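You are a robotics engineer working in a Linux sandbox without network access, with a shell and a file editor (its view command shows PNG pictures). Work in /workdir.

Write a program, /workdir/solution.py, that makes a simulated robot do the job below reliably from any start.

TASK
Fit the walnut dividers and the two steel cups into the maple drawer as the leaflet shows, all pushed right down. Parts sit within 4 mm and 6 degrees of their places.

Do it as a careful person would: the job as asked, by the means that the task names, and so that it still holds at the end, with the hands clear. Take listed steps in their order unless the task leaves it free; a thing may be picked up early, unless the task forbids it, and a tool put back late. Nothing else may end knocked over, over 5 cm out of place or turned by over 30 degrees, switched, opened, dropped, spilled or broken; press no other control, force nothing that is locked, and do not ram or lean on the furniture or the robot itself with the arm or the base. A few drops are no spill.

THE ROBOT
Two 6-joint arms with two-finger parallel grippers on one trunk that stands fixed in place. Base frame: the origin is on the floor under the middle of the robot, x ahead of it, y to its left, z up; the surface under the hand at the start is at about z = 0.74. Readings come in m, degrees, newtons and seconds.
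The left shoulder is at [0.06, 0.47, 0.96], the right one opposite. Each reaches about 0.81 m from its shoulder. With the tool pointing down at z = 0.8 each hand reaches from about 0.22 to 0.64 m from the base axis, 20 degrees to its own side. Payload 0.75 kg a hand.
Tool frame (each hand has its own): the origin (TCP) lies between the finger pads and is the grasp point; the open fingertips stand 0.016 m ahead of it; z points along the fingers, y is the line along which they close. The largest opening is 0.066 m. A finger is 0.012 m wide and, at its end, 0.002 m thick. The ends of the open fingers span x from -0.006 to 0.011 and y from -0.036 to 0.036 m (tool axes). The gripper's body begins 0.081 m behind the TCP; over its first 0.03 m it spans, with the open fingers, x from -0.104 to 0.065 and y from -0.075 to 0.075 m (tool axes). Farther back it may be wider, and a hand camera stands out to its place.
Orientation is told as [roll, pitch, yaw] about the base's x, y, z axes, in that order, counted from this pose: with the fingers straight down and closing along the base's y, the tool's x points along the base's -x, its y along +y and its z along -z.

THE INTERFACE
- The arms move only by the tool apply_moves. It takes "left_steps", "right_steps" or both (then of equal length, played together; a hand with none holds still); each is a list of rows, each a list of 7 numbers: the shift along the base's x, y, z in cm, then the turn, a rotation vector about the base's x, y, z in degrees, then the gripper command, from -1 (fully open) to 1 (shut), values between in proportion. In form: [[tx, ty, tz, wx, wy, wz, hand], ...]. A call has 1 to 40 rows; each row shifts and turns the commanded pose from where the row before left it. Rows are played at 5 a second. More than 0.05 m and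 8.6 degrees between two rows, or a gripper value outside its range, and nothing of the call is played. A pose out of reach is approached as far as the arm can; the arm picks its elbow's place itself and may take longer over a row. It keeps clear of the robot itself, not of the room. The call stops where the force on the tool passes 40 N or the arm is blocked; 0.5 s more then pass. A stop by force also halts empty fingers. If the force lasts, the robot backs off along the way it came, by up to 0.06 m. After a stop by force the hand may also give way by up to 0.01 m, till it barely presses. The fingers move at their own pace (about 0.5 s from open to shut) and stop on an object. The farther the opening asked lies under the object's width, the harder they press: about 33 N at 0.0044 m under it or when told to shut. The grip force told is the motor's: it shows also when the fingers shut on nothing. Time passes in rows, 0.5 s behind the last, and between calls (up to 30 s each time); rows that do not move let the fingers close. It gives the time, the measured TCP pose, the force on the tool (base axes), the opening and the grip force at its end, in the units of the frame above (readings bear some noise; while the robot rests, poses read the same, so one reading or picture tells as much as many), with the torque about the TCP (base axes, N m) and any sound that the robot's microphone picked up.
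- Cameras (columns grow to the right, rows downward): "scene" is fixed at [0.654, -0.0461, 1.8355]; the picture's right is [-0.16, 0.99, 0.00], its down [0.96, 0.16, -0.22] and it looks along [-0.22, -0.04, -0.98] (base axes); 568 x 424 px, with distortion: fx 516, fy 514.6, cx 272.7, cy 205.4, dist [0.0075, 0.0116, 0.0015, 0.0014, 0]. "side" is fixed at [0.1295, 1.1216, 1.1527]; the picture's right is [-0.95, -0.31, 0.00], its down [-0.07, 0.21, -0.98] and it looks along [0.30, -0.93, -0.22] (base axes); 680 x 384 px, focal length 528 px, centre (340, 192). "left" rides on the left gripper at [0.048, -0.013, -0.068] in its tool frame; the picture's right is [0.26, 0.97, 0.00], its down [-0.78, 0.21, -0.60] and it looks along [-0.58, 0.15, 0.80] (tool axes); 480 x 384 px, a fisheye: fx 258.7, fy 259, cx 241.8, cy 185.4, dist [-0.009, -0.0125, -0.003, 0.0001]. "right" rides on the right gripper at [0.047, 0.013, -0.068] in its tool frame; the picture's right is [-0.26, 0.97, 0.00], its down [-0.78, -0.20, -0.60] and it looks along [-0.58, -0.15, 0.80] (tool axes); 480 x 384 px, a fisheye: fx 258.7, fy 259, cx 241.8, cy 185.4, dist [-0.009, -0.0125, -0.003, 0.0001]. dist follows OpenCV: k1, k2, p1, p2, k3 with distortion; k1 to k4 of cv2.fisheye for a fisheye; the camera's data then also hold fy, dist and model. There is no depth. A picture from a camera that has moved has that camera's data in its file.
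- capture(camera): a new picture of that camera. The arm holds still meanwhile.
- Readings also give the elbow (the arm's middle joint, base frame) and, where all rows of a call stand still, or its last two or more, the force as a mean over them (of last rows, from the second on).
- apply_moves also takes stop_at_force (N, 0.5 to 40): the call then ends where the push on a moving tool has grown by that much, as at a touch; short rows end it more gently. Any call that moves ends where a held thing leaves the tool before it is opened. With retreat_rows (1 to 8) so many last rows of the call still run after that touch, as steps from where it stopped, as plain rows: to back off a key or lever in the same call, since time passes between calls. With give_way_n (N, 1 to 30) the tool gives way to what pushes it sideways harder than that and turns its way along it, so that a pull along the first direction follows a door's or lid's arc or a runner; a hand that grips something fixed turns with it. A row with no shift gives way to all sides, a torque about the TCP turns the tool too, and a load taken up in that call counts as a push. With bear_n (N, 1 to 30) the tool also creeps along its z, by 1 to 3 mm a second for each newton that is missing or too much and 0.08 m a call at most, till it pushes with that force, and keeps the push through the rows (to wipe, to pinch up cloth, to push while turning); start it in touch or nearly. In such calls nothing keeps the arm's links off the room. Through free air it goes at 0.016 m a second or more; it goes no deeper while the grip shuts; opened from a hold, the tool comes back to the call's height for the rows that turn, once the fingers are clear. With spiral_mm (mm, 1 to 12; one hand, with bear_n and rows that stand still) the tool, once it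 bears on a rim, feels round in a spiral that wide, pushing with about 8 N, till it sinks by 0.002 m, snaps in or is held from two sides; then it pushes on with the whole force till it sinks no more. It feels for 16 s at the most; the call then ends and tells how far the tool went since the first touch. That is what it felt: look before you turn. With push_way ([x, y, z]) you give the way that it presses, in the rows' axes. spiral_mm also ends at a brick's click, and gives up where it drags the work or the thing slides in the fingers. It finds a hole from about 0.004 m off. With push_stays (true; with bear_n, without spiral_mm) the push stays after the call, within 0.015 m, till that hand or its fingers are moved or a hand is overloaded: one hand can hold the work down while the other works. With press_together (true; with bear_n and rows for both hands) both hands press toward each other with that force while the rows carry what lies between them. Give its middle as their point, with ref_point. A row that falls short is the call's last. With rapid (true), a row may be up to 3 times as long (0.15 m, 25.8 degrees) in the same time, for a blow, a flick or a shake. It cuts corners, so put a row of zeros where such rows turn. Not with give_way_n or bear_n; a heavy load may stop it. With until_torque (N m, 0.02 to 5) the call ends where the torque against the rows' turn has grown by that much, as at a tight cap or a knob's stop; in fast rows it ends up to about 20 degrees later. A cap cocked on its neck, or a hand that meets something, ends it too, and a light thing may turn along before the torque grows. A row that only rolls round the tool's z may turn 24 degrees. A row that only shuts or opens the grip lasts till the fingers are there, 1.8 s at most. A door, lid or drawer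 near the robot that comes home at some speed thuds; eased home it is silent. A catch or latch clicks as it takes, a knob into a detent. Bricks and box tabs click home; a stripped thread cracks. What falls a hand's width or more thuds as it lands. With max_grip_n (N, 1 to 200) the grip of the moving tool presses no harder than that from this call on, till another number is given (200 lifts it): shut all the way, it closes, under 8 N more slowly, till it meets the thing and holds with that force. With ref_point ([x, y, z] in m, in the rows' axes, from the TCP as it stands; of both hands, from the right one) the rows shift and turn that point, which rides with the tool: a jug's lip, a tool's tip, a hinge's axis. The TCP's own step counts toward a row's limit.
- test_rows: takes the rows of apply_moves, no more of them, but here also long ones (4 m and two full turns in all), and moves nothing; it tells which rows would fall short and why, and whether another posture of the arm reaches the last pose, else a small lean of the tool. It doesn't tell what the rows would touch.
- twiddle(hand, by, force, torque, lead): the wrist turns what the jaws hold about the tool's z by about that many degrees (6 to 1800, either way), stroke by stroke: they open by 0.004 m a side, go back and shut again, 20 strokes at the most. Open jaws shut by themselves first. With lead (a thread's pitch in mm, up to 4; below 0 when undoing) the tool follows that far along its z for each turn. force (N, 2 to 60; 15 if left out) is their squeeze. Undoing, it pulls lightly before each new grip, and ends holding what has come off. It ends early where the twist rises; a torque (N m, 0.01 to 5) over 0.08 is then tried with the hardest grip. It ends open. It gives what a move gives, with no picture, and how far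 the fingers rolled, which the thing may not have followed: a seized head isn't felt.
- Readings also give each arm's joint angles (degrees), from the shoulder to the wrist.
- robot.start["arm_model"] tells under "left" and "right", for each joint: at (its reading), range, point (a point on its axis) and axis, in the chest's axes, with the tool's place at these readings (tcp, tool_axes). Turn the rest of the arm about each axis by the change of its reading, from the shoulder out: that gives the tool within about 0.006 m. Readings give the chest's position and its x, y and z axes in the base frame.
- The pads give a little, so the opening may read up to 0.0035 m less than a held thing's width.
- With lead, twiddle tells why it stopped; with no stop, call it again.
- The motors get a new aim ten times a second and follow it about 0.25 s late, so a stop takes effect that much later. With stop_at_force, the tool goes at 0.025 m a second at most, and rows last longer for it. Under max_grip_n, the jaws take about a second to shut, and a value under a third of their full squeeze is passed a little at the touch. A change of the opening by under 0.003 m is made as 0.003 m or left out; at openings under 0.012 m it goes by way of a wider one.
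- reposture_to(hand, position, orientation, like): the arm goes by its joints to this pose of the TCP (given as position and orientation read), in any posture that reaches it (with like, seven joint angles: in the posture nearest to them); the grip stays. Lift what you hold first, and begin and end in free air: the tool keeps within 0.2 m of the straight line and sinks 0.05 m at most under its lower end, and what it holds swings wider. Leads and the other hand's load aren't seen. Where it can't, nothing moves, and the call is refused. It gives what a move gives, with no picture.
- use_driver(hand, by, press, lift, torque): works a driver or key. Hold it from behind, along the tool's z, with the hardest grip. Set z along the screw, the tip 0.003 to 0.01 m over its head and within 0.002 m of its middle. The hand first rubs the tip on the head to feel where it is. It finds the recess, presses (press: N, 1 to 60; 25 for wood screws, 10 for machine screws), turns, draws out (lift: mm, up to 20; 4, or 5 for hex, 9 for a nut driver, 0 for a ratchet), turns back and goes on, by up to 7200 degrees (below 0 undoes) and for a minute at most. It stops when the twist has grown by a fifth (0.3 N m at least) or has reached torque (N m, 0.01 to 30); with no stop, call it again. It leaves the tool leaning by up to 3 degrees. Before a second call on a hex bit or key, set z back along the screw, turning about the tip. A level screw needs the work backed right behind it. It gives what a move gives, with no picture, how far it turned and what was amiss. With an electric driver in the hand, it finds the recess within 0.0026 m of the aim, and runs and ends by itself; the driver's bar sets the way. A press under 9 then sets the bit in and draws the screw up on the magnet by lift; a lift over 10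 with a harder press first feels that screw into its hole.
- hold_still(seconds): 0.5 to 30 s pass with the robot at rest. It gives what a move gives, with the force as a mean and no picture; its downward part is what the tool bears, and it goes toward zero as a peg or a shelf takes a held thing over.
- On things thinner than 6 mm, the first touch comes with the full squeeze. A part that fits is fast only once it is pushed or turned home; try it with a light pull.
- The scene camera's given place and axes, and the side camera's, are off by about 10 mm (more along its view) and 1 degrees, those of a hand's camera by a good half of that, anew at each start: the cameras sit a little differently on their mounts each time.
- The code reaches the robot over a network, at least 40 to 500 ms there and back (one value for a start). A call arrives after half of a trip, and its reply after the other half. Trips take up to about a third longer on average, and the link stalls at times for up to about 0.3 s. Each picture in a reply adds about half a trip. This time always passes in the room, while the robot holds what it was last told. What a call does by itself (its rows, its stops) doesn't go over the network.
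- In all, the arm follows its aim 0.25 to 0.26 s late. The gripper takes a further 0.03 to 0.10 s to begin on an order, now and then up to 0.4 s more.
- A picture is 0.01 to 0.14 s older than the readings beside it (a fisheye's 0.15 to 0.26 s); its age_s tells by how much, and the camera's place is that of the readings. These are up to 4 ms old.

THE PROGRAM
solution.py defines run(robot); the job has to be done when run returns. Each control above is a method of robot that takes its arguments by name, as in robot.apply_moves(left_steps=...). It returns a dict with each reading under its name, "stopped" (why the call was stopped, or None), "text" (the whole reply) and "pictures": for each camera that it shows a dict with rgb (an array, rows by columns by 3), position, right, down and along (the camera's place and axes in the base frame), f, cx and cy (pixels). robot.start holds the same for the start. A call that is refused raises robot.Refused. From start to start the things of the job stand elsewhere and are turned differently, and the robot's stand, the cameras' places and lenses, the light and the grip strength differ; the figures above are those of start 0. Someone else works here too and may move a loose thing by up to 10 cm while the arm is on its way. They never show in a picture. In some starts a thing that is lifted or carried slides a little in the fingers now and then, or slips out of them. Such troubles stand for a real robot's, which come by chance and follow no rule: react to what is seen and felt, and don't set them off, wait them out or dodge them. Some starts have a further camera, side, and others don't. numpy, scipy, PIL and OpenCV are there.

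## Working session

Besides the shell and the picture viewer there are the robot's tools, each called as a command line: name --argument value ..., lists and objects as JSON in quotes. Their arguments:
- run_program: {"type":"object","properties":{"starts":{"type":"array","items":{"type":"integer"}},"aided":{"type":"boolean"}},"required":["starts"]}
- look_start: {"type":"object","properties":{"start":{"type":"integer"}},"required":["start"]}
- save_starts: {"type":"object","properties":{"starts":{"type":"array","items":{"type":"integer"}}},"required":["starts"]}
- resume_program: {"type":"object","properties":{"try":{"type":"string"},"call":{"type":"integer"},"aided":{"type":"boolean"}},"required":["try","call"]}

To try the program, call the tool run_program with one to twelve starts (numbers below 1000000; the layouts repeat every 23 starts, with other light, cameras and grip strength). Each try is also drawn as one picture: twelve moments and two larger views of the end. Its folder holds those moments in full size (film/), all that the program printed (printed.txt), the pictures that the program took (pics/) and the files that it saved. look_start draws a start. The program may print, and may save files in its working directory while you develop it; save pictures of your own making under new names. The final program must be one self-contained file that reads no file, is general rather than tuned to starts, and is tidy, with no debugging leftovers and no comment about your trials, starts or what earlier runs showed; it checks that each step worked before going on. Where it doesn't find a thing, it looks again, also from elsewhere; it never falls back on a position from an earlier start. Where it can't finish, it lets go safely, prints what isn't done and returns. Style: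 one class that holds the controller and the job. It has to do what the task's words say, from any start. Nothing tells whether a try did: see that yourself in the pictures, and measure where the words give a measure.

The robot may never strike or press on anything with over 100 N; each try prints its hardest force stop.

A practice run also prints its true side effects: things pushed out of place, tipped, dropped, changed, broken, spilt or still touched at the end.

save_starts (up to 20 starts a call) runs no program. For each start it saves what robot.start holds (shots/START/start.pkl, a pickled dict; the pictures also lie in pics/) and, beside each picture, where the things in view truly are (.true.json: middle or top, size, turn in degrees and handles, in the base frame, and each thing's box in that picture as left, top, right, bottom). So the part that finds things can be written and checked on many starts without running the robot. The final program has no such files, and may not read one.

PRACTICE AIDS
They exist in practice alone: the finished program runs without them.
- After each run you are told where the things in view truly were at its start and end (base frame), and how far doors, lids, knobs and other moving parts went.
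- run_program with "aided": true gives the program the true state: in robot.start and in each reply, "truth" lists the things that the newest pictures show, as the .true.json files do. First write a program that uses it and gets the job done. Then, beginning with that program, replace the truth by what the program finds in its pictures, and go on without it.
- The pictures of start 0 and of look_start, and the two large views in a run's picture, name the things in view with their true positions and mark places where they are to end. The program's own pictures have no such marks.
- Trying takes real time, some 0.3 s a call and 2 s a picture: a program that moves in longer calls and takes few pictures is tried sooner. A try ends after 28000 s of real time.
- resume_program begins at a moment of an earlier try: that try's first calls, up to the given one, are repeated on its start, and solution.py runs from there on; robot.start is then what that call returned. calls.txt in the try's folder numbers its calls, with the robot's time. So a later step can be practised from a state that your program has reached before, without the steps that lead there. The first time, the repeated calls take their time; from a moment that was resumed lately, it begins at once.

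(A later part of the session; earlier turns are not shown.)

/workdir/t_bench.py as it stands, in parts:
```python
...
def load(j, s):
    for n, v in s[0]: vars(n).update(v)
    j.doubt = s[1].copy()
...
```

```bash
cd /workdir && cat src/e_plan.py src/z_dev.py
```

```text
    # Planning: which hand takes a part where, and whether it has to be handed over.

    def grips(self, kind, fallen=False):
        """Tool poses in a part's axes that pinch solid wood or steel near its top or an end, with their widths and costs."""
        length, thickness, height = np.array(PART_SIZES[kind]) * MM
        yaws = (0, 90, 180, 270) if kind == "cup" else (0, 180)
        edges = [(turn(z=yaw * DEG) @ shift(z=height / 2 - depth * MM), thickness, length, extra) for yaw, (depth, extra) in
                 product(yaws[:len(yaws) // 2], ((3, 0), (18, 0)) if kind == "cup" else ((10, 0), (4, 1.0)))]
        edges += [(turn(y=np.pi) @ edge, *rest) for edge, *rest in edges[kind == "cup"::2] if fallen]
        edges += [(turn(z=yaw * DEG) @ turn(y=np.pi / 2) @ shift(z=length / 2 - 8 * MM), thickness, height, 1.0) for yaw in yaws]
        if kind == "cup":
            edges += [(turn(z=yaw * DEG) @ shift(0, (length - SHEET * MM) / 2, height / 2 - depth * MM), SHEET * MM, length, extra)
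                      for yaw, (depth, extra) in product(yaws, ((3, 0.3), (-1, 1.5)))]
        shape, grips = self.shapes[kind], []
        for edge, width, span, extra in edges:
            spacing, stride = (5 * MM, 7.5) if span == length < 0.1 else (10 * MM, 7.5 if span == length else 15)
            steps = int((span / 2 - 10 * MM) / spacing + 1e-6)
            poses = np.array([edge @ turn(z=yaw * DEG) @ shift(step * spacing) @ turn(y=np.pi + lean * DEG)
                              for yaw, lean, step in product((0, 180), np.arange(-75, 76, stride), range(-steps, steps + 1))])
            tilts, levers = np.arccos(np.clip(-poses[:, 2, 2], -1, 1)) / DEG, np.cross(poses[:, :3, 3], poses[:, :3, 1])[:, 2]
            costs = extra + (np.minimum(tilts, 60 + tilts / 2) / 35) ** 2 + (WEIGHTS[kind] * levers / 0.03) ** 2 + (levers / length) ** 2
            pads = np.array([(x * MM, width / 2 - 0.5 * MM, z * MM, 1) for x, z in ((0, 5), (0, 15), (-7, 6), (7, 6))])
            points = (poses @ pads.T).transpose(0, 2, 1)[:, :, None, :3]
            points[:, 2:, :, 2] = np.clip(points[:, 2:, :, 2], MM - height / 2, height / 2 - MM)
            sound = ((points >= shape.boxes[:, 0]) & (points <= shape.boxes[:, 1])).all(3).any(2).all(1)
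            sound &= ((tilts < 121) | fallen) & (WEIGHTS[kind] * np.abs(levers) < 0.12)
            sound &= distance(hand_shape(openings(width)[0]), poses, shape, np.eye(4)) > MM
            sound &= distance(hand_shape(width, fingers=False), poses, shape, np.eye(4)) > 6 * MM
            grips += [(pose, width, cost) for pose, cost in zip(poses[sound], costs[sound])]
        return np.rec.array(grips + (self.flat_grips(kind) if fallen and kind != "cup" else []), GRIP)

    @staticmethod
    def flat_grips(kind):
        """Grips for a divider that lies flat: the fingertips pinch its two long edges, clear of the notches."""
        length, thickness, height = PART_SIZES[kind]
        notches = {"long": (-CROSS_U, -SHORT_U, SHORT_U, CROSS_U), "cross": LONG_V}.get(kind, ())
        spots = [x for x in range(-70, 71, 10) if abs(x) < length / 2 - 8 and all(abs(x - at) > 12 for at in notches)]
        return [(turn(x=side * np.pi / 2) @ shift(x * MM, 0, (5 + 6 * abs(np.sin(lean)) - thickness / 2) * MM) @ turn(z=yaw)
                 @ turn(y=np.pi + lean) @ shift(-2 * MM, 0, -16 * MM), height * MM, 4 + (lean / 0.25) ** 2 + (WEIGHTS[kind] * x / 15) ** 2)
                for side, yaw, lean, x in product((-1, 1), (0, np.pi), np.arange(-30, 31, 10) * DEG, spots)]

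    def grip_costs(self, arm, part, pose, grips, rise, placing=False):
        """What it costs an arm to hold a part at pose, and that much higher, by each grip; infinite where it cannot."""
        tools = pose @ grips.pose
        costs = np.maximum(strain(arm, tools), strain(arm, shift(z=rise) @ tools))
        sweep = 0 if upright(pose) else 65
        costs = np.maximum(costs, strain(arm, tools @ shift(z=-sweep * MM)))
        for width in np.unique(grips.width):
            free = np.isfinite(costs) & (grips.width == width)
            room = self.clearance(hand_shape(openings(width)[placing], sweep=sweep), tools[free], [part])
            costs[free] += np.where(room > 2 * MM, ramp(room, 9 * MM, 2 * MM), np.inf)
        return costs

    def place_options(self, arm, part, place, grips):
        """For each grip: the cost of fitting the part with it, the part's pose in the drawer and its height on release."""
        costs, choices = np.full(len(grips), np.inf), [None] * len(grips)
        turns = {"cross": (0,), "cup": (0, 90, 180, 270)}.get(part.kind, (0, 180))
        for yaw, lift in product(turns, np.array([0, 5, 10, 14, 18, 24]) * MM):
            local, better = place.local @ turn(z=yaw * DEG), np.flatnonzero(costs > 120 * lift)
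            found = 120 * lift + self.grip_costs(arm, part, shift(z=lift) @ self.drawer.pose @ local, grips[better],
                                                 place.mouth + HOVER - lift, placing=True)
            for index in better[found < costs[better]]:
                choices[index] = Record(place=place, local=local, lift=lift)
            costs[better] = np.minimum(costs[better], found)
        return costs, choices

    def reachable(self, kind):
        """Tells whether some hand can hold a part of a kind in each of the places that are left for it."""
        part, grips = next(part for part in self.parts if part.kind == kind and part.parent is not self.drawer), self.grips(kind)
        return all(any(self.place_options(arm, part, place, grips)[0].min() < 7 for arm in self.arms)
                   for place in self.places if place.kind == kind and not place.part)

    @staticmethod
    def pairs(grips, totals, limit, margin):
        """The pairs of grips with which two hands can meet and part with some margin, by rising total cost up to limit."""
        order = np.flatnonzero(totals < limit)
        order, body = order[np.argsort(totals.flat[order])], hand_shape(0, fingers=False, sweep=70)
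        for batch in np.split(order, range(2000, len(order), 2000)):
            first, second = np.unravel_index(batch, totals.shape)
            relative = inverse(grips.pose[first]) @ grips.pose[second]
            gaps = distance(body, relative, body, np.eye(4))
            for widths in product(np.unique(grips.width), repeat=2):
                chosen = (gaps > margin) & (grips.width[first] == widths[0]) & (grips.width[second] == widths[1])
                gaps[chosen] = distance(hand_shape(openings(widths[1])[0], sweep=70), relative[chosen],
                                        hand_shape(openings(widths[0])[1], sweep=70), np.eye(4))
            yield from zip(first[gaps > margin], second[gaps > margin])

    def meeting(self, part, giver, first, taker, second):
        """The best pose over the table at which two hands can hold a part at these tool poses, or None."""
        middle, downward = (first[:3, 3] + second[:3, 3]) / 2, first[:3, 2] + second[:3, 2]
        poses = MEETINGS @ frame(Rotation.align_vectors([[0, 0, -1]], [downward])[0].as_matrix()) @ shift(*-middle)
        hands = (giver, first), (taker, second)
        costs = 10 * (MEETINGS[:, 2, 3] - TABLE) + sum(
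            np.maximum(strain(arm, poses @ grip), strain(arm, poses @ grip @ shift(z=-70 * MM))) for arm, grip in hands)
        for pose in poses[np.argsort(costs)[:min(30, np.isfinite(costs).sum())], None]:
            own, other = ([(hand_shape(FULL_GAP), pose @ grip),
                           (self.shapes["forearm"], forward(arm, backward(arm, pose[0] @ grip))[2][None])] for arm, grip in hands)
            if (all(distance(*piece, shape, at[0]) > 35 * MM for piece, (shape, at) in list(product(own, other))[1:])
                    and all(self.clearance(*piece, [part]) > 35 * MM for piece in (own[0], other[0], (part.shape, pose)))):
                return pose[0]
        return None

    def relay(self, grips, puts):
        """Each arm's costs of fitting a part by each grip if it may hand it over once more."""
        costs = [put.copy() for put in puts]
        for own, put in zip(costs, puts[::-1]):
            good = np.flatnonzero(np.isfinite(put))
            good = good[np.argsort((grips.cost + put)[good])][:600]
            totals = np.full((len(grips), len(grips)), np.inf)
            totals[:, good[::len(good) // 40 + 1]] = (2.5 + grips.cost + put)[good[::len(good) // 40 + 1]]
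            for first, second in self.pairs(grips, totals, 100, 9 * MM):
                own[first] = min(own[first], totals[first, second])
        return costs

    def route(self, part, grips, picks, options):
        """The cheapest way for a part to one place, given each arm's costs of the grips; it may begin with a hand-over."""
        best, (puts, seats) = Record(cost=100.0, part=part, giver=None), zip(*options)
        for arm, pick, put, seat in zip(self.arms, picks, puts, seats):
            index = np.argmin(pick + put)
            if pick[index] + put[index] < best.cost:
                best = Record(cost=pick[index] + put[index], part=part, giver=arm, taker=arm, first=grips[index], seat=seat[index])
        margins = (8 * MM, 6 * MM, 4 * MM) if part.parent in self.arms else (8 * MM,)
        for _ in range(3):
            for margin, (giver, pick, put) in product(margins, zip(self.arms, picks, puts[::-1])):
                totals = 2.5 + (8 - margin / MM) / 2 + 0.5 * pick[:, None] + grips.cost + put
                for first, second in islice(self.pairs(grips, totals, best.cost, margin), 30):
                    meeting = self.meeting(part, giver, grips.pose[first], self.other(giver), grips.pose[second])
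                    if meeting is not None:
                        best = Record(cost=totals[first, second], part=part, giver=giver, taker=self.other(giver),
                                      first=grips[first], second=grips[second], meeting=meeting, seat=None)
                        break
            if best.giver or not np.isfinite(picks).any():
                break
            puts = self.relay(grips, puts)
        return best

    def plan(self, kind):
        """The route of the next part of a kind, such that the other one keeps a good route too."""
        parts = [part for part in self.parts if part.kind == kind and part.parent is not self.drawer]
        places = [place for place in self.places if place.kind == kind and not place.part]
        holder = next((arm for arm in self.arms if arm.held), None)
        grips = self.grips(kind, not holder and any(part in self.strays and not upright(part.pose) for part in parts))
        alike = sum((grips.pose[:, :3, :3] * pose[:3, :3]).sum((1, 2)) > 1 + 2 * np.cos(20 * DEG) for pose in self.shunned)
        grips.cost += 3 * np.maximum(alike - 1, 0)
        if holder:
            skew = np.linalg.norm(twist_between(holder.intended, inverse(holder.held.local))[3:])
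            grips = np.rec.array([(inverse(holder.held.local), holder.width, np.inf), *grips.tolist()], GRIP)
        puts = [[self.place_options(arm, parts[0], place, grips) for arm in self.arms] for place in places]
        routes = []
        for part in parts:
            if holder and part is holder.held:
                picks = np.full((2, len(grips)), np.inf)
                picks[self.arms.index(holder), 0] = (skew / (8 * DEG)) ** 2
            else:
                picks = [grips.cost + self.grip_costs(arm, part, part.pose, grips, 60 * MM) for arm in self.arms]
            routes.append([self.route(part, grips, picks, each) for each in puts])
        shares = min(([row[index] for row, index in zip(routes, order)] for order in permutations(range(len(places)))),
                     key=lambda chosen: sum(route.cost for route in chosen))
        best = min((route for route in shares if not holder or route.part is holder.held),
                   key=lambda route: (not route.giver, route.part not in self.strays, route.cost))
        if not best.giver:
            raise Setback(f"no hand can bring the {NAMES[kind]} to its place")
        return best

import pickle, time, traceback, sys
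np.set_printoptions(precision=1, suppress=True, linewidth=220)
KIND = {'maple drawer': 'drawer', 'long divider': 'long', 'notched cross divider': 'cross', 'medium divider': 'medium', 'short divider': 'short', 'square steel cup': 'cup',
        'long divider rest': 'long rest', 'short divider rest': 'short rest', 'drawer leaflet': 'leaflet'}
LOG = [None]
def log(*a): print(*a, file=LOG[0] or sys.stdout, flush=True)
class Mocked: pass
class Spy:
    def __init__(s, robot): s.robot, s.start, s.calls, s.truth, s.time, s.pics, s.Refused = robot, robot.start, 0, robot.start.get('truth'), 0, 0, getattr(robot, 'Refused', ValueError)
    def __getattr__(s, name):
        def call(**k):
            r = getattr(s.robot, name)(**k); s.calls += 1; s.time = r.get('time', s.time); s.pics += name == 'capture'
            if r.get('truth'): s.truth = r['truth']
            if r.get('stopped'): log('   STOPPED', s.calls, r['stopped'])
            if 'sound' in r.get('text', ''): log('   SOUND', s.calls, [l for l in r['text'].split('\n') if 'sound' in l])
            return r
        return call
class Dev(DrawerFitter):
    def __init__(s, robot):
        s.hunts, s.dropped, s.snaps, s.moves, s.coin = [], [], [], [], np.random.default_rng(int(time.time()))
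        super().__init__(Spy(robot))
    def truth_survey(s):
        th = s.robot.truth; th = th['things'] if isinstance(th, dict) else th
        P = {}
        for t in th: P.setdefault(KIND.get(t['name']), []).append(shift(*t['centre'][:2], TABLE) @ turn(z=t['yaw'] * DEG))
        shot = s.shoot(s.scene, s.robot.start['pictures']['scene']); s.outline_table(shot)
        s.drawer = s.add('drawer', None, P['drawer'][0] @ shift(.018), (3, 3, .3), (.1, .1, 1)); s.things.append(s.drawer)
        for kind, (_, slots) in RESTS.items():
            pose = P[kind][0] @ turn(z=np.pi / 2) if kind in P else P['long'][0] @ shift(y=-.0797) if kind == 'long rest' else max(P['medium'], key=lambda p: p[1, 3]) @ shift(-.055, -.0275)
            rest = s.add(kind, None, pose, (3, 3, .3), (.1, .1, 1)); s.things.append(rest)
            s.parts += [s.add(k, rest, shift(x * MM, y * MM, 31 * MM), (1, .4, .2), (.5, .1, .2)) for k, x, y in slots]
        s.parts += [s.add('cup', None, p @ shift(z=36 * MM), (3, 3, .3), (.1, .1, 2)) for p in P['cup']]; s.things += s.parts[-2:]
        s.place_leaflet(shot)
    def fit(s, shot, bodies):
        s.snaps.append(pickle.dumps(dict(nodes=[{**vars(n), 'shape': None, 'parent': n.parent and n.parent.slot.start // 6, 'held': None, 'camera': None, 'home': None} for n in s.nodes], doubt=s.doubt.astype('f4'),
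                       pic=getattr(shot, 'number', 0), cam=shot.camera.slot.start // 6, bodies=[b.slot.start // 6 for b in bodies], call=s.robot.calls)))
        before = bodies[0].pose; cam = shot.camera.pose
        r = super().fit(shot, bodies)
        tw = twist_between(before, cam @ inverse(shot.camera.pose) @ bodies[0].pose) / np.repeat([MM, DEG], 3)
        s.last_note = getattr(s, 'last_note', '') + '%.2f,' % r
        if VERBOSE: log('    fit#%d %s %s %.2f' % (len(s.snaps) - 1, shot.camera.name, '+'.join(sorted({b.kind for b in bodies[:2]})), r), tw)
        return r
    def confirm(s, shot, thing, *a):
        r = super().confirm(shot, thing, *a)
        if not r: log('    REFUSED', shot.camera.name, thing.kind)
        return r
    def shoot(s, camera, picture=None):
        shot = super().shoot(camera, picture); shot.number = 0 if picture else s.robot.pics
        return shot
    def play(s, arm, path, pressing=False):
        a0, b0, s0 = arm.angles, arm.bias, arm.leads
        super().play(arm, path, pressing)
        s.moves.append(dict(arm=arm.name, start=a0, path=path - arm.errors, end=arm.angles, bias=b0, slack=s0, aim=arm.aim, pressing=pressing, force=arm.force, call=s.robot.calls, held=arm.held and arm.held.kind))
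    def locate(s, thing, shot):
        s.last_scores = []; r = super().locate(thing, shot)
        log('locate', thing.kind, shot.camera.name, r, np.round(np.array(s.last_scores, float), 2).tolist(), thing.pose[:3, 3] / MM, '%.0f' % (np.arctan2(thing.pose[1, 0], thing.pose[0, 0]) / DEG)); return r
    def note(s, parent, part, shares):
        if VERBOSE: log('    fit# trial', parent and parent.kind, part.pose[:3, 3] / MM, np.round(part.pose[2, :3], 2).tolist(), np.round(shares, 2).tolist())
    def identify(s, part, shots, views):
        s.hunts.append(dict(snap=len(s.snaps), part=part.slot.start // 6, pics=[x.number for x in shots], home=(part.home[0] and part.home[0].slot.start // 6, part.home[1]),
                            places=[(p.kind, p.local, bool(p.part)) for p in s.places], things=[t.slot.start // 6 for t in s.things], table=s.table_top, truth=s.robot.truth))
        r = super().identify(part, shots, views)
        log('[%d] IDENTIFY#%d' % (s.robot.calls, len(s.hunts) - 1), part.kind, r, part.parent and part.parent.kind, part.pose[:3, 3] / MM, np.round(part.pose[2, :3], 2).tolist()); return r
    def fit_all(s):
        if ONLY:
            for p in s.places: p.part = p.kind != ONLY and s.drawer
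        while True:
            try: return super().fit_all()
            except Failure as e:
                if not DROPS or any(a.held for a in s.arms): raise
                place = next(p for p in s.places if not p.part); log('GIVE UP', e)
                part = next((p for p in s.strays if p.kind == place.kind), None) or next(p for p in s.parts if p.kind == place.kind and p.parent is not s.drawer)
                if part.kind in ('long', 'cross') and part.parent is None and s.drawer.pose[1, 3] - .2 < part.last[1, 3] < s.drawer.pose[1, 3] + .2: raise
                s.strays = []; s.shunned = []; place.part = part; s.things = [t for t in s.things if t is not part]; s.settle(part, s.drawer, inverse(s.drawer.pose) @ part.pose, 0, 0)
    def advance(s, kind):
        arm = next((a for a in s.arms if a.held), None)
        if arm and kind in DROPS and arm.held not in s.dropped and upright(arm.held.pose) and not isinstance(s.robot.robot, Mocked):
            part, c = arm.held, s.coin; s.dropped.append(part); s.again = getattr(s, 'again', 0) + 1; s.dropped = s.dropped * (s.again > AGAIN); s.pause = True; mode = c.choice(['lift', 'carry', 'hover', 'none'], p=DROPS[kind])
            if mode != 'none':
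                if mode == 'lift': goal = motion(np.r_[c.normal(size=3) * [.006, .006, 0], c.normal(size=3) * [TILT, TILT, .06]], part.pose[:3, 3]) @ arm.pose
                elif mode == 'carry':
                    at = part.pose[:2, 3] + c.uniform(.1, .9) * (np.array([.42, 0]) - part.pose[:2, 3])
                    goal = shift(*at - part.pose[:2, 3], TABLE + c.uniform(.15, .2) - part.pose[2, 3]) @ motion(np.r_[0, 0, 0, c.normal(size=3) * [.15, .15, .4]], part.pose[:3, 3]) @ arm.pose
                else:
                    plan = s.plan(kind)
                    if not plan.seat: s.dropped = s.dropped[:-1]; return super().advance(kind)
                    goal = s.drawer.pose @ plan.seat.local @ shift(z=plan.seat.place.mouth + c.uniform(.01, .03)) @ inverse(part.local)
                if np.isfinite(strain(arm, goal)) and s.room(arm, [backward(arm, goal)])[0] > 4 * MM:
                    (s.slide if mode == 'lift' else s.travel)(arm, goal); log('[%d] DROP' % s.robot.calls, kind, mode, part.pose[:3, 3] / MM)
                    s.open_to(arm, min(arm.width + .012, FULL_GAP)); s.open_to(arm, 0); raise Setback('dropped for a test')
        return super().advance(kind)
    def report(s, arm, part=None, seat=None, words=None):
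        head = '[%d %.0fs]' % (s.robot.calls, s.robot.time)
        if isinstance(arm, Exception): return log(head, 'SETBACK', arm)
        if part is None:
            plan = arm; d = lambda g: 'at=%.0f,%.0f w=%.0f lean=%.0f cam=%+d' % (*g.pose[:2, 3] / MM, g.width / MM, np.degrees(np.arcsin(np.clip(g.pose[0, 2] + g.pose[1, 2], -1, 1))), np.sign(g.pose[0, 0] + g.pose[1, 0]))
            two = plan.taker is not plan.giver
            log(head, 'PLAN', plan.part.kind, 'held' if plan.giver.held else 'pick', 'cost %.1f' % plan.cost, plan.giver.name, d(plan.first), *((plan.taker.name, d(plan.second)) if two else ()),
                *(('lift %.0f' % (plan.seat.lift / MM), plan.seat.local[:2, 3] / MM) if plan.seat else ()))
            return
        o = s.offsets(part, seat.local) / MM
        tilt = twist_between(inverse(arm.intended), part.local) / np.repeat([MM, DEG], 3) if arm.held else ''
        log(head, '%-7s' % words, part.kind, o[0], o[1], 'F', arm.force, 'inhand', tilt)
VERBOSE = True
DROPS, ONLY, AGAIN, TILT = {'cup': (.9, .1, 0, 0)}, 'cup', 5, .4
def run(robot):
    LOG[0] = open('log.txt', 'w'); job = Dev(robot); t0 = time.time()
    try: job.run()
    except Exception: traceback.print_exc(file=LOG[0]); print(repr(sys.exc_info()[1]))
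    print('placed', sum(bool(p.part) for p in job.places), 'sim %.0f' % job.robot.time, 'real', round(time.time() - t0), 'cpu', round(time.process_time()), 'pics', job.robot.pics)
    LOG[0].close(); pickle.dump((job.snaps, job.moves, job.hunts), open('snaps.pkl', 'wb'))
```

```bash
cd /workdir && cat src/f_job.py
```

```text
    # Looking: the estimate is confirmed before each step, and what is not there is sought.

    def loosen(self, thing, amount):
        """Allows that a thing has moved by about amount mm in the ways that are open to it."""
        if thing.parent in self.arms:
            across = np.abs(thing.local[1, :3])
            shifts, turns = 1 - 0.92 * across, 0.08 + 1.4 * across
        elif thing in self.strays and not thing.parent and thing.pose[2, 2] < 1 - 1e-6:
            shifts, turns = (0.8, 0.8, 0.8), 0.8 * spin(thing.kind) * MM / DEG
        elif not thing.parent:
            shifts, turns = (1, 1, 0), (0, 0, 1.5 if thing.kind == "cup" else 0.3)
        elif thing.parent is self.drawer:
            shifts, turns = (0.15, 0.1, 1), (0.15, 30 / PART_SIZES[thing.kind][0], 0.05)
        else:
            shifts, turns = (1, 0.5, 0.05), (1.2, 0.05, 0.2)
        self.unsettle(thing, amount * np.array(shifts), amount * np.array(turns))

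    @staticmethod
    def enough(thing):
        """The share of a thing's edges that a picture has to show."""
        return 0.52 if thing.kind == "cup" else 0.62

    def confirm(self, shot, thing, amounts=(0, 4, 12)):
        """Fits a thing to a picture, as having been moved by one of amounts if that suits better; tells whether it is there."""
        before = self.remember()
        best, least = before, self.enough(thing)
        for amount in amounts[:None if thing.parent else 2]:
            self.recall(before)
            self.loosen(thing, amount)
            share = self.fit(shot, self.family(thing))
            if share > least + 0.008 * amount:
                best, least = self.remember(), share + 0.07
            if least > 0.85:
                break
        self.recall(best)
        return best is not before

    def look(self, arm, part, slip=1.0):
        """Fits the drawer and a part that is going into it to the pictures of both hands; tells whether the part was seen."""
        self.loosen(self.drawer, 0.2)
        self.loosen(part, slip)
        side, own = (self.shoot(each.camera) for each in (self.other(arm), arm))
        if not any([self.confirm(shot, self.drawer) for shot in (side, own)]):
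            raise Setback("the drawer is not where it was")
        seen = self.confirm(side, part, (0, 4, 12, 20))
        return self.confirm(own, part, (0,) if seen else (0, 4, 12)) or seen

    def seek(self, thing):
        """Finds a thing with the scene camera, or else with the free hands from several places."""
        if self.locate(thing, self.shoot(self.scene)):
            return
        for y, arm in product((0.1, 0.4, -0.1), self.arms):
            if not arm.held:
                self.travel(arm, shift(0.33, y * arm.side, 1.04) @ turn(y=np.pi))
                if self.locate(thing, self.shoot(arm.camera)):
                    return self.park(arm)
        raise Failure(f"the {NAMES[thing.kind]} was not found")

    def survey(self):
        """Finds all things from above, then lets each hand's camera see the drawer."""
        for arm in self.arms:
            self.park(arm)
        shot = self.shoot(self.scene)
        self.outline_table(shot)
        for kind in ("drawer", *RESTS, "cup", "cup"):
            thing = self.add(kind, None, NOWHERE, 0, 0)
            if kind == "drawer":
                self.drawer = thing
            elif kind == "cup":
                self.parts.append(thing)
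            elif kind in RESTS:
                self.parts += [self.add(each, thing, shift(x * MM, y * MM, 31 * MM), (1, 0.4, 0.2), (0.5, 0.1, 0.2))
                               for each, x, y in RESTS[kind][1]]
            self.seek(thing)
            if kind == "drawer":
                self.place_leaflet(shot)
        for arm in self.arms:
            shots = [self.shoot(arm.camera, self.robot.start["pictures"][arm.name])]
            for back, aside, height, yaw in ((0.14, 0.1, 1.0, 0), (0.08, 0.06, 0.93, -30)):
                self.travel(arm, shift(self.drawer.pose[0, 3] - back, self.drawer.pose[1, 3] + aside * arm.side, height)
                            @ turn(z=yaw * DEG * arm.side) @ turn(y=np.pi))
                shots.append(self.shoot(arm.camera))
                if len(shots) == 2:
                    self.calibrate(arm.camera, shots)
                if not self.confirm(shots[-1], self.drawer):
                    self.park(arm)
                    self.seek(self.drawer)
            self.park(arm)
        self.nearest_x = self.drawer.pose[0, 3] - 42 * MM
        for part in self.parts:
            part.home = part.parent, part.local

    # The job.

    def take(self, arm, part, grip, away):
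        """Comes at a part from the direction away, closes on it by the given grip and checks the hold."""
        self.open_to(arm, openings(grip.width)[0])
        self.travel(arm, shift(*away * 65 * MM) @ part.pose @ grip.pose)
        rest = part.parent if part.parent and part.parent.kind in RESTS else None
        for thing in filter(None, (rest, part)):
            self.loosen(thing, 2)
        flat = abs(grip.pose[2, 1]) > 0.9
        for step, height in enumerate((28 * MM, 0, -6 * MM * flat)):
            shot = self.shoot(arm.camera)
            if rest and len(self.family(rest)) > 1:
                self.confirm(shot, rest)
            elif not step:
                self.confirm(shot, self.drawer, (0,))
            if not self.confirm(shot, part) and step < 2:
                self.shunned.append(grip.pose)
                if len(self.shunned) > 1 and part.parent not in self.arms:
                    self.mislay(part)
                raise Setback(f"the {NAMES[part.kind]} is not where it should be")
            goal = shift(*away * height) @ part.pose @ grip.pose
            if np.linalg.norm(twist_between(arm.pose, goal)[:3]) > 2 * MM:
                self.slide(arm, goal, pressing=flat)
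        self.open_to(arm, 0)
        if abs(arm.gap - grip.width + 1.5 * MM) > 3 * MM:
            raise Setback(f"the {arm.name} hand missed the {NAMES[part.kind]}")
        error = twist_between(inverse(grip.pose), inverse(arm.pose) @ part.pose) * [1, 0, 1, 0, 1, 0]
        across = np.abs(grip.pose[:3, 1])
        self.settle(part, arm, motion(error, inverse(grip.pose)[:3, 3]) @ inverse(grip.pose), 1.2 - 0.9 * across, 0.4 + 1.1 * across)
        arm.held, arm.width, arm.intended = part, grip.width, grip.pose
        self.things, self.strays = ([thing for thing in things if thing is not part] for things in (self.things, self.strays))

    def pick(self, plan):
        arm, part = plan.giver, plan.part
        part.home = part.parent, part.local
        self.take(arm, part, plan.first, np.array([0, 0, 1.0]) if upright(part.pose) else -(part.pose @ plan.first.pose)[:3, 2])
        self.slide(arm, shift(z=70 * MM) @ arm.pose)
        if not self.holds(arm):
            raise Setback(f"the {NAMES[part.kind]} did not come along")

    def holds(self, arm):
        """Sees how the part sits in the hand, and tells whether it is there: by the opening, unless it is too thin."""
        self.loosen(arm.held, 1.5)
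        seen = self.confirm(self.shoot(arm.camera), arm.held)
        return arm.gap > max(arm.width - 4.5 * MM, 0.4 * MM) or seen and arm.width < 5 * MM

    def hand_over(self, plan):
        giver, taker, part = plan.giver, plan.taker, plan.part
        self.travel(giver, plan.meeting @ inverse(part.local))
        self.take(taker, part, plan.second, -(part.pose @ plan.second.pose)[:3, 2])
        giver.held = None
        self.open_to(giver, openings(giver.width)[1] + 6 * MM)
        self.slide(giver, giver.pose @ shift(z=-70 * MM))
        self.park(giver)
        if not self.holds(taker):
            raise Setback(f"the {NAMES[part.kind]} did not change hands")

    def offsets(self, part, local):
        """Where a part's two lower ends are from their seats: along, across and up."""
        length, _, height = np.array(PART_SIZES[part.kind]) * MM
        ends = np.array([[-length / 2, 0, -height / 2], [length / 2, 0, -height / 2]])
        return apply(inverse(self.drawer.pose @ local) @ part.pose, ends) - ends

    def wiggle(self, arm, seat, ends, goal, size):
        """Lowers the held part from the heights of its ends to goal, circling so that it drops in where it can."""
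        length, _, tall = np.array(PART_SIZES[arm.held.kind]) * MM
        slope = np.clip(ends[0] - ends[1], -4 * MM, 4 * MM)
        poses, rows = [], 36
        for row, height in enumerate(np.linspace(ends.max() - abs(slope) / 2, goal, rows), 1):
            swing = size * min(1, row / 3, (rows - row) / 3)
            foot = shift(0.8 * swing * np.sin(row * 0.8), swing * np.sin(row * 1.2), height - tall / 2)
            poses.append(foot @ turn(y=slope / length * (1 - row / rows), z=swing / max(length, 0.12) * np.sin(row * 0.5)) @ shift(z=tall / 2))
        self.follow(arm, self.drawer.pose @ seat.local @ np.array(poses) @ inverse(arm.held.local), pressing=True)

    def lower(self, arm, seat, height, pressing=False):
        """Takes the held part straight to a height over its seat."""
        self.slide(arm, self.drawer.pose @ seat.local @ shift(z=height) @ inverse(arm.held.local), (5 if pressing else 10) * MM, pressing)

    def sink(self, arm, seat):
        """Works the held part down past each edge on which it may catch; tells whether it got all the way."""
        part, stalls = arm.held, 0
        bottom = max(seat.lift - MM, 0) or -4 * MM
        for _ in range(16):
            ends = self.offsets(part, seat.local)[:, 2]
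            top = ends.max()
            if ends.mean() < seat.lift + 1.5 * MM and top < seat.lift + 4 * MM:
                return True
            if stalls > 1 and top < min(seat.place.gates[-1] - FLARE, 25 * MM):
                return True
            if stalls > 3:
                break
            gate = max(gate for gate in (*seat.place.gates, -1) if gate < top + FLARE + 2 * MM)
            if stalls or top < gate + 9 * MM:
                goal = max(np.clip(gate - FLARE - 5 * MM, top - 15 * MM, top - 8 * MM), bottom)
                self.wiggle(arm, seat, ends + MM, goal, (1.3 + 0.4 * stalls) * MM)
                words = f"wiggle{stalls}"
            else:
                goal = max(ends.mean() - 22 * MM, gate + 3 * MM, bottom)
                self.lower(arm, seat, goal, pressing=True)
                words = "down"
            self.look(arm, part)
            self.report(arm, part, seat, words)
            stalls = stalls + 1 if self.offsets(part, seat.local)[:, 2].max() > goal + max(0.33 * (top - goal), 4 * MM) else 0
        return False

    def insert(self, arm, seat):
        part, place = arm.held, seat.place
        mouth = self.drawer.pose @ seat.local @ shift(z=place.mouth)
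        self.travel(arm, shift(z=HOVER) @ mouth @ inverse(part.local))
        self.watch(self.other(arm), mouth[:3, 3], mouth[:3, 1], place.mouth + HOVER)
        if not self.look(arm, part, 3):
            raise Setback(f"the {NAMES[part.kind]} is not seen in the hand")
        for _ in range(2):
            for height in (14 * MM, 4 * MM):
                self.lower(arm, seat, place.mouth + height)
                self.look(arm, part)
                self.report(arm, part, seat, "hover")
            if self.sink(arm, seat):
                break
        else:
            raise Setback(f"the {NAMES[part.kind]} did not go in")
        self.open_to(arm, openings(arm.width)[1])
        arm.held, place.local, self.shunned = None, seat.local, []
        self.settle(part, self.drawer, seat.local, (0.6, 0.4, 0), (0.5, 0, 0.2))
        self.slide(arm, shift(z=75 * MM) @ arm.pose)
        self.open_to(arm, FULL_GAP)
        self.look(arm, part, 2)
        self.report(arm, part, seat, "seated")
        if not self.judge(part, place):
            raise Setback(f"the {NAMES[part.kind]} is not right down")

    def judge(self, part, place):
        """Counts a place as filled if a part that is in it is right down, else the part as stray."""
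        if self.offsets(part, place.local)[:, 2].max() < 3 * MM:
            place.part = part
        else:
            self.settle(part, None, part.pose, 2, 1)
            self.strays.append(part)
        return place.part is part

    def report(self, *what):
        pass

    def advance(self, kind):
        """Takes the next part of a kind one step on: into a hand, into the other hand or into the drawer."""
        if self.drawer.pose[0, 3] > self.nearest_x + 8 * MM and not self.reachable(kind):
            return self.draw_nearer()
        plan = self.plan(kind)
        self.report(plan)
        if not plan.giver.held:
            self.pick(plan)
        elif plan.taker is not plan.giver:
            self.hand_over(plan)
        else:
            self.insert(plan.taker, plan.seat)

    def back_off(self):
        """Takes the hands out of what they have reached into, and the empty ones out of the way."""
        for arm in sorted(self.arms, key=lambda arm: bool(arm.held)):
            if arm.held and not self.holds(arm):
                print(f"the {NAMES[arm.held.kind]} has left the {arm.name} hand")
                self.mislay(arm.held)
                arm.held = None
            if not arm.held and arm.grip > 0.99:
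                self.open_to(arm, min(arm.gap + 14 * MM, FULL_GAP))
            posture = [arm.angles + arm.errors]
            if not arm.held and self.apart(arm, posture) < 25 * MM:
                self.slide(arm, arm.pose @ shift(z=-60 * MM))
            elif min(self.clearance(*piece)[0] for piece in self.pieces(arm, posture)) < 25 * MM:
                self.slide(arm, frame(arm.pose[:3, :3], np.r_[arm.pose[:2, 3], TABLE + 0.17]))
            if not arm.held:
                self.park(arm)

    def recover(self, kind):
        """Sees where everything is now; the drawer and the parts of a kind have to be found."""
        self.back_off()
        shot = self.shoot(self.scene)
        for thing in list(self.things):
            if thing.kind != "leaflet" and self.family(thing):
                self.loosen(thing, 2)
                needed = kind in [part.kind for part in self.family(thing)] and not self.strays
                if self.confirm(shot, thing) or self.locate(thing, shot):
                    continue
                if needed and thing.kind == "cup":
                    self.mislay(thing)
                elif needed or thing is self.drawer:
                    self.seek(thing)
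        if not any(arm.held for arm in self.arms):
            for part in list(self.strays):
                self.retrieve(part, shot)

    def draw_nearer(self):
        """Hooks a hand behind the drawer's near wall and draws it a little towards the robot."""
        walls = np.array([(-HALF_U - WALL, 0, PLATE), (HALF_U, 0, RIM), (0, HALF_V, RIM), (0, -HALF_V, RIM)]) * MM
        hook = shift(*min(apply(self.drawer.pose, walls), key=lambda point: point[0])) @ shift(32 * MM, 0, 3 * MM) @ turn(y=np.pi)
        arm = min(self.arms, key=lambda arm: strain(arm, hook) + strain(arm, shift(-0.06) @ hook) + 100 * bool(arm.held))
        self.open_to(arm, 0)
        self.travel(arm, shift(z=60 * MM) @ hook)
        self.confirm(self.shoot(arm.camera), self.drawer)
        stroke = min(self.drawer.pose[0, 3] - self.nearest_x, 45 * MM)
        self.slide(arm, hook, 6 * MM)
        goal, lag = shift(-stroke - 25 * MM) @ hook, 0.0
        for _ in range(3):
            self.slide(arm, shift(-lag) @ goal, 4 * MM, pressing=True)
            lag = min(lag + arm.pose[0, 3] - goal[0, 3], 25 * MM)
            if arm.pose[0, 3] < goal[0, 3] + 4 * MM:
                break
        drawn = hook[0, 3] - arm.pose[0, 3] - 25 * MM
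        for step in (shift(15 * MM), shift(z=70 * MM)):
            self.slide(arm, step @ arm.pose, pressing=True)
        self.drawer.local = shift(-drawn) @ self.drawer.local
        self.loosen(self.drawer, 8)
        self.refresh()
        self.open_to(arm, FULL_GAP)
        if not self.confirm(self.shoot(arm.camera), self.drawer):
            raise Setback("the drawer is not where it was drawn to")

    def set_down(self, arm):
        """Stands what a hand holds on a free spot of the table."""
        part = arm.held
        height = PART_SIZES[part.kind][2] / 2 * MM
        spots = CHART[::10, ::10]
        poses = np.array([shift(*spot) @ turn(z=yaw * DEG) @ shift(z=height) for spot, yaw in
                          product(spots[self.on_table(spots, 65 * MM)], range(0, 360, 30))])
        tools, table = poses @ inverse(part.local), [node for node in self.nodes if node.kind == "table"]
        room = np.minimum(self.clearance(part.shape, poses, table), self.clearance(hand_shape(FULL_GAP), tools))
        costs = strain(arm, tools) + strain(arm, shift(z=0.1) @ tools) - np.minimum(room, 25 * MM) / (5 * MM)
        best = np.argmin(costs + np.linalg.norm(poses[:, :2, 3] - self.drawer.pose[:2, 3], axis=1))
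        self.travel(arm, shift(z=0.1) @ tools[best])
        self.slide(arm, tools[best], 10 * MM, pressing=True)
        self.open_to(arm, openings(arm.width)[0])
        arm.held = None
        self.settle(part, None, poses[best], 3, 2)
        self.slide(arm, shift(z=0.1) @ arm.pose)

    def fit_all(self):
        """Fills the places in the leaflet's order, through a few setbacks for each if need be."""
        tries, troubled = Counter(), False
        while place := next((place for place in self.places if not place.part), None):
            stage = sum(bool(place.part) for place in self.places)
            tries[stage] += 1
            if tries[stage] > 24:
                raise Failure(f"a {NAMES[place.kind]} could not be fitted")
            try:
                (self.recover if troubled else self.advance)(place.kind)
                troubled = False
            except Setback as setback:
                print(f"{setback}; looking again")
                self.report(setback)
                tries[stage] += 1
                troubled = True

    def run(self):
        try:
            self.survey()
            self.fit_all()
        except Failure as failure:
            missing = ", ".join(NAMES[place.kind] for place in self.places if not place.part)
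            print(f"Stopped because {failure}. Not fitted: {missing}.")
        for step, arm in product((self.set_down, self.park), self.arms):
            if step == self.park or arm.held:
                with suppress(Failure):
                    step(arm)
```

```bash
cd /workdir && cat t_hunt.py && cat build.sh lg.sh ed.py && ls runs | tail -30
```

```text
"""t_hunt.py RUN:hunt# ... [-v] [-n no picture]: replays identify"""
from ov import *
import solution, time; solution.VERBOSE = '-v' in sys.argv
cache = {}
def setup(arg):
    r, i = arg.split(':'); run = 'runs/' + r.replace('_', '_start')
    if run not in cache: cache[run] = pickle.load(open(run + '/snaps.pkl', 'rb'))
    snaps, _, hunts = cache[run]; h = hunts[int(i)]
    j, _, _, _ = restore(run, snaps, h['snap']); part = j.nodes[h['part']]; j.robot.truth = None
    j.scene = [n for n in j.nodes if n.kind == 'camera' and n.name == 'scene'][0]; j.table_top = h['table']; j.things = [j.nodes[k] for k in h['things']]; j.last_scores = []; j.shunned = []
    j.places = [Record(kind=k, local=l, part=p or None, mouth=g[4][0] * MM, gates=np.array(g[4]) * MM) for (k, l, p), g in zip(h['places'], PLACES)]
    part.home = (h['home'][0] and j.nodes[h['home'][0]], h['home'][1]); j.strays = [part]; j.settle(part, None, NOWHERE, 0, 0)
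    shots = [j.shoot(c, pic(load_pic(run, n))) for c, n in zip([a.camera for a in j.arms] + [j.scene], h['pics'])]
    above = j.evidence(shots[2], part)
    return j, part, shots, [above] + [j.evidence(s, part) for s in shots[:2]], h
if __name__ == '__main__':
    ims = []
    for arg in [a for a in sys.argv[1:] if ':' in a]:
        j, part, shots, views, h = setup(arg); g = j.hunt(part, views[:1]); print(arg, 'scene guess', g[0][:3, 3] / MM, np.round(j.last_scores[0], 2)); j.identify(part, shots, views); print('   ', np.round(j.last_scores, 2).tolist())
        if '-n' not in sys.argv:
            ims += [draw(j, s, [part], 1, part.pose[2, 3] > 0)[:384, :480] for s in shots[:2]]
            V = np.stack([views[k][1][..., 0] for k in (1, 2, 0)], -1); ims.append((127 + 127 * V[::-1, ::-1]).astype('u1'))
    if ims: sheet(ims, 3, 'tmp/ov.png')
#!/bin/bash
cd /workdir && cat src/[a-y]_*.py src/z_dev.py > solution.py && python -c "import solution"
#!/bin/sh
# lg.sh RUN_START [tail]
grep -v "fit#\|REFUSED" runs/${1%%_*}_start${1##*_}/log.txt | sed 's/  */ /g; s/\[ /[/g; s/ \]/]/g' | tail -${2:-1000}
def sub(path, old, new):
    path = path if '/' in path or path.endswith('.py') else 'src/' + path + '.py'
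    s = open(path).read(); assert s.count(old) == 1, (path, old, s.count(old)); open(path, 'w').write(s.replace(old, new))
def between(path, first, last, new):
    path = path if '/' in path or path.endswith('.py') else 'src/' + path + '.py'
    s = open(path).read(); assert s.count(first) == 1, (path, first, s.count(first)); a = s.index(first); b = s.index(last, a) if last else len(s)
    open(path, 'w').write(s[:a] + new + s[b:])
015_start60
015_start61
015_start62
015_start63
015_start64
015_start65
015_start66
016_start78
016_start82
017_start206
017_start209
018_start206
019_start230
019_start233
019_start236
019_start237
019_start240
019_start241
019_start242
019_start244
019_start245
019_start246
019_start249
019_start252
020_start140
020_start148
021_start141
021_start143
021_start145
021_start151
```

View /workdir/start0/pics/000_scene.png

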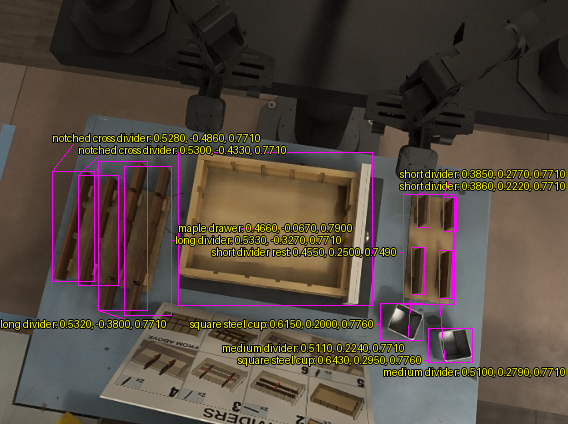

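```bash
cd /workdir && export OMP_NUM_THREADS=1 OPENBLAS_NUM_THREADS=1 && for s in 141 143 145 151; do echo == $s; ./lg.sh 021_$s 2000 | grep "IDENT\|DROP\|SETB\|seated\|GIVE" | cut -c1-130; done; python - <<'E'
import pickle,numpy as np
for s in (141,143,145,151):
    h=pickle.load(open(f'runs/021_start{s}/snaps.pkl','rb'))[2]
    for i,x in enumerate(h):
        t=x['truth']; t=t and (t['things'] if isinstance(t,dict) else t)
        print(s,i,t and [(np.round(np.array(a['centre'])*1000).tolist()) for a in t if 'cup' in a['name']])
E
```

```text
== 141
[59 157s] seated cup [0. 0. -0.6] [0. 0.1 -0.4] F [2.6 -2.8 -0.7] inhand 
[69] DROP cup lift [627.2 346.4 847.5]
[71 181s] SETBACK dropped for a test
[83] IDENTIFY#0 cup True None [328. -56.9 764.2] [-0.53, 0.84, 0.01]
[89 271s] SETBACK the steel cup is not where it should be
[97] IDENTIFY#1 cup True None [625.5 367.6 776.1] [0.0, -0.0, 1.0]
[111] DROP cup lift [616.7 362.1 841.2]
[113 360s] SETBACK dropped for a test
[122] IDENTIFY#2 cup True None [575.1 383.9 776.1] [0.0, 0.0, 1.0]
[177 541s] seated cup [-0.2 -0.4 0.3] [-0.2 -0.4 0.4] F [-0.1 -0.3 -1.6] inhand 
== 143
[61 180s] seated cup [-0.3 0. 1.1] [-0.3 0. 1.] F [0.1 -0.6 -1.1] inhand 
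[72] DROP cup lift [554.6 397.1 844.5]
[74 205s] SETBACK dropped for a test
[86] IDENTIFY#0 cup False None [0. 0. -1000.] [0.0, 0.0, 1.0]
[89] IDENTIFY#1 cup False None [0. 0. -1000.] [0.0, 0.0, 1.0]
[93] IDENTIFY#2 cup True None [416.4 -161.3 762.8] [0.03, 1.0, -0.02]
[95 328s] SETBACK no hand can bring the steel cup to its place
[101] IDENTIFY#3 cup False None [0. 0. -1000.] [0.0, 0.0, 1.0]
[105] IDENTIFY#4 cup False None [0. 0. -1000.] [0.0, 0.0, 1.0]
[109] IDENTIFY#5 cup True None [428.7 -158.1 766.2] [0.16, -0.99, 0.0]
[111 427s] SETBACK no hand can bring the steel cup to its place
[117] IDENTIFY#6 cup False None [0. 0. -1000.] [0.0, 0.0, 1.0]
[121] IDENTIFY#7 cup False None [0. 0. -1000.] [0.0, 0.0, 1.0]
[125] IDENTIFY#8 cup True None [399.6 -157.7 764.2] [0.1, -0.99, 0.04]
[127 526s] SETBACK no hand can bring the steel cup to its place
[133] IDENTIFY#9 cup False None [0. 0. -1000.] [0.0, 0.0, 1.0]
[137] IDENTIFY#10 cup False None [0. 0. -1000.] [0.0, 0.0, 1.0]
[141] IDENTIFY#11 cup True None [452. -155.3 744.] [0.05, -1.0, -0.0]
[143 624s] SETBACK no hand can bring the steel cup to its place
[149] IDENTIFY#12 cup False None [0. 0. -1000.] [0.0, 0.0, 1.0]
[153] IDENTIFY#13 cup False None [0. 0. -1000.] [0.0, 0.0, 1.0]
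[157] IDENTIFY#14 cup True None [442.1 -153.6 751.5] [0.16, 0.97, -0.17]
[159 716s] SETBACK no hand can bring the steel cup to its place
[165] IDENTIFY#15 cup True None [223.7 -28.3 769.5] [-0.0, 1.0, -0.04]
[168 775s] SETBACK no hand can bring the steel cup to its place
[174] IDENTIFY#16 cup False None [0. 0. -1000.] [0.0, 0.0, 1.0]
[178] IDENTIFY#17 cup False None [0. 0. -1000.] [0.0, 0.0, 1.0]
[183] IDENTIFY#18 cup True None [413.9 -153.9 751.1] [0.1, 0.99, -0.05]
[185 884s] SETBACK no hand can bring the steel cup to its place
GIVE UP a steel cup could not be fitted
== 145
[59 164s] seated cup [-0.4 0.2 1.3] [-0.4 0.1 1.1] F [0.5 -0.4 -1.7] inhand 
[70] DROP cup lift [473. 397.2 841.5]
[72 189s] SETBACK dropped for a test
[84] IDENTIFY#0 cup False None [0. 0. -1000.] [0.0, 0.0, 1.0]
[88] IDENTIFY#1 cup False None [0. 0. -1000.] [0.0, 0.0, 1.0]
[94] IDENTIFY#2 cup False None [0. 0. -1000.] [0.0, 0.0, 1.0]
[98] IDENTIFY#3 cup False None [0. 0. -1000.] [0.0, 0.0, 1.0]
[101] IDENTIFY#4 cup False None [0. 0. -1000.] [0.0, 0.0, 1.0]
GIVE UP a steel cup that was dropped or moved was not found
== 151
[33] DROP cup lift [662.8 302.9 842.7]
[35 114s] SETBACK dropped for a test
[45] IDENTIFY#0 cup False None [0. 0. -1000.] [0.0, 0.0, 1.0]
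[48] IDENTIFY#1 cup False None [0. 0. -1000.] [0.0, 0.0, 1.0]
[53] IDENTIFY#2 cup False None [0. 0. -1000.] [0.0, 0.0, 1.0]
[57] IDENTIFY#3 cup True None [402.7 110.3 757.] [-0.12, -0.99, 0.11]
[71] DROP cup lift [702.6 405.4 845.8]
[73 290s] SETBACK dropped for a test
[83] IDENTIFY#4 cup False None [0. 0. -1000.] [0.0, 0.0, 1.0]
[87] IDENTIFY#5 cup False None [0. 0. -1000.] [0.0, 0.0, 1.0]
[92] IDENTIFY#6 cup False None [0. 0. -1000.] [0.0, 0.0, 1.0]
[96] IDENTIFY#7 cup True None [400.3 103.7 768.1] [-0.1, 0.89, -0.45]
[104] IDENTIFY#8 cup False None [0. 0. -1000.] [0.0, 0.0, 1.0]
[107] IDENTIFY#9 cup True None [616.5 399.1 767.8] [-0.99, -0.04, -0.12]
[132 576s] SETBACK the steel cup did not change hands
[143] IDENTIFY#10 cup False None [0. 0. -1000.] [0.0, 0.0, 1.0]
[147] IDENTIFY#11 cup True None [404.4 -84.9 735.7] [-0.93, 0.37, -0.0]
[153] IDENTIFY#12 cup False None [0. 0. -1000.] [0.0, 0.0, 1.0]
[158] IDENTIFY#13 cup True None [402.1 41.9 739.2] [-0.99, -0.09, 0.06]
[160 754s] SETBACK no hand can bring the steel cup to its place
[166] IDENTIFY#14 cup False None [0. 0. -1000.] [0.0, 0.0, 1.0]
[168] IDENTIFY#15 cup False None [0. 0. -1000.] [0.0, 0.0, 1.0]
[173] IDENTIFY#16 cup False None [0. 0. -1000.] [0.0, 0.0, 1.0]
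[177] IDENTIFY#17 cup True None [400.4 123.4 766.] [0.87, -0.11, 0.48]
[185] IDENTIFY#18 cup False None [0. 0. -1000.] [0.0, 0.0, 1.0]
[188] IDENTIFY#19 cup False None [0. 0. -1000.] [0.0, 0.0, 1.0]
[191] IDENTIFY#20 cup False None [0. 0. -1000.] [0.0, 0.0, 1.0]
[194] IDENTIFY#21 cup False None [0. 0. -1000.] [0.0, 0.0, 1.0]
[197] IDENTIFY#22 cup True None [392.5 -107. 783.6] [0.37, 0.17, -0.91]
[203 1021s] SETBACK the steel cup is not where it should be
[212] IDENTIFY#23 cup True None [401. -23.9 745.9] [-0.16, 0.99, 0.02]
[219] IDENTIFY#24 cup True None [401.1 -115.1 727.5] [-0.09, 0.61, -0.79]
[222 1138s] SETBACK no hand can bring the steel cup to its place
[227] IDENTIFY#25 cup False None [0. 0. -1000.] [0.0, 0.0, 1.0]
[229] IDENTIFY#26 cup False None [0. 0. -1000.] [0.0, 0.0, 1.0]
[232] IDENTIFY#27 cup False None [0. 0. -1000.] [0.0, 0.0, 1.0]
[235] IDENTIFY#28 cup False None [0. 0. -1000.] [0.0, 0.0, 1.0]
[238] IDENTIFY#29 cup False None [0. 0. -1000.] [0.0, 0.0, 1.0]
GIVE UP a steel cup that was dropped or moved was not found
[238 1234s] SETBACK no hand can bring the steel cup to its place
[241 1261s] SETBACK no hand can bring the steel cup to its place
[242 1261s] SETBACK no hand can bring the steel cup to its place
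[243 1261s] SETBACK no hand can bring the steel cup to its place
[244 1261s] SETBACK no hand can bring the steel cup to its place
[245 1261s] SETBACK no hand can bring the steel cup to its place
[246 1261s] SETBACK no hand can bring the steel cup to its place
[247 1261s] SETBACK no hand can bring the steel cup to its place
GIVE UP a steel cup could not be fitted
141 0 None
141 1 None
141 2 None
143 0 None
143 1 None
143 2 None
143 3 None
143 4 None
143 5 None
143 6 None
143 7 None
143 8 None
143 9 None
143 10 None
143 11 None
143 12 None
143 13 None
143 14 None
143 15 None
143 16 None
143 17 None
143 18 None
145 0 None
145 1 None
145 2 None
145 3 None
145 4 None
151 0 None
151 1 None
151 2 None
151 3 None
151 4 None
151 5 None
151 6 None
151 7 None
151 8 None
151 9 None
151 10 None
151 11 None
151 12 None
151 13 None
151 14 None
151 15 None
151 16 None
151 17 None
151 18 None
151 19 None
151 20 None
151 21 None
151 22 None
151 23 None
151 24 None
151 25 None
151 26 None
151 27 None
151 28 None
151 29 None
```

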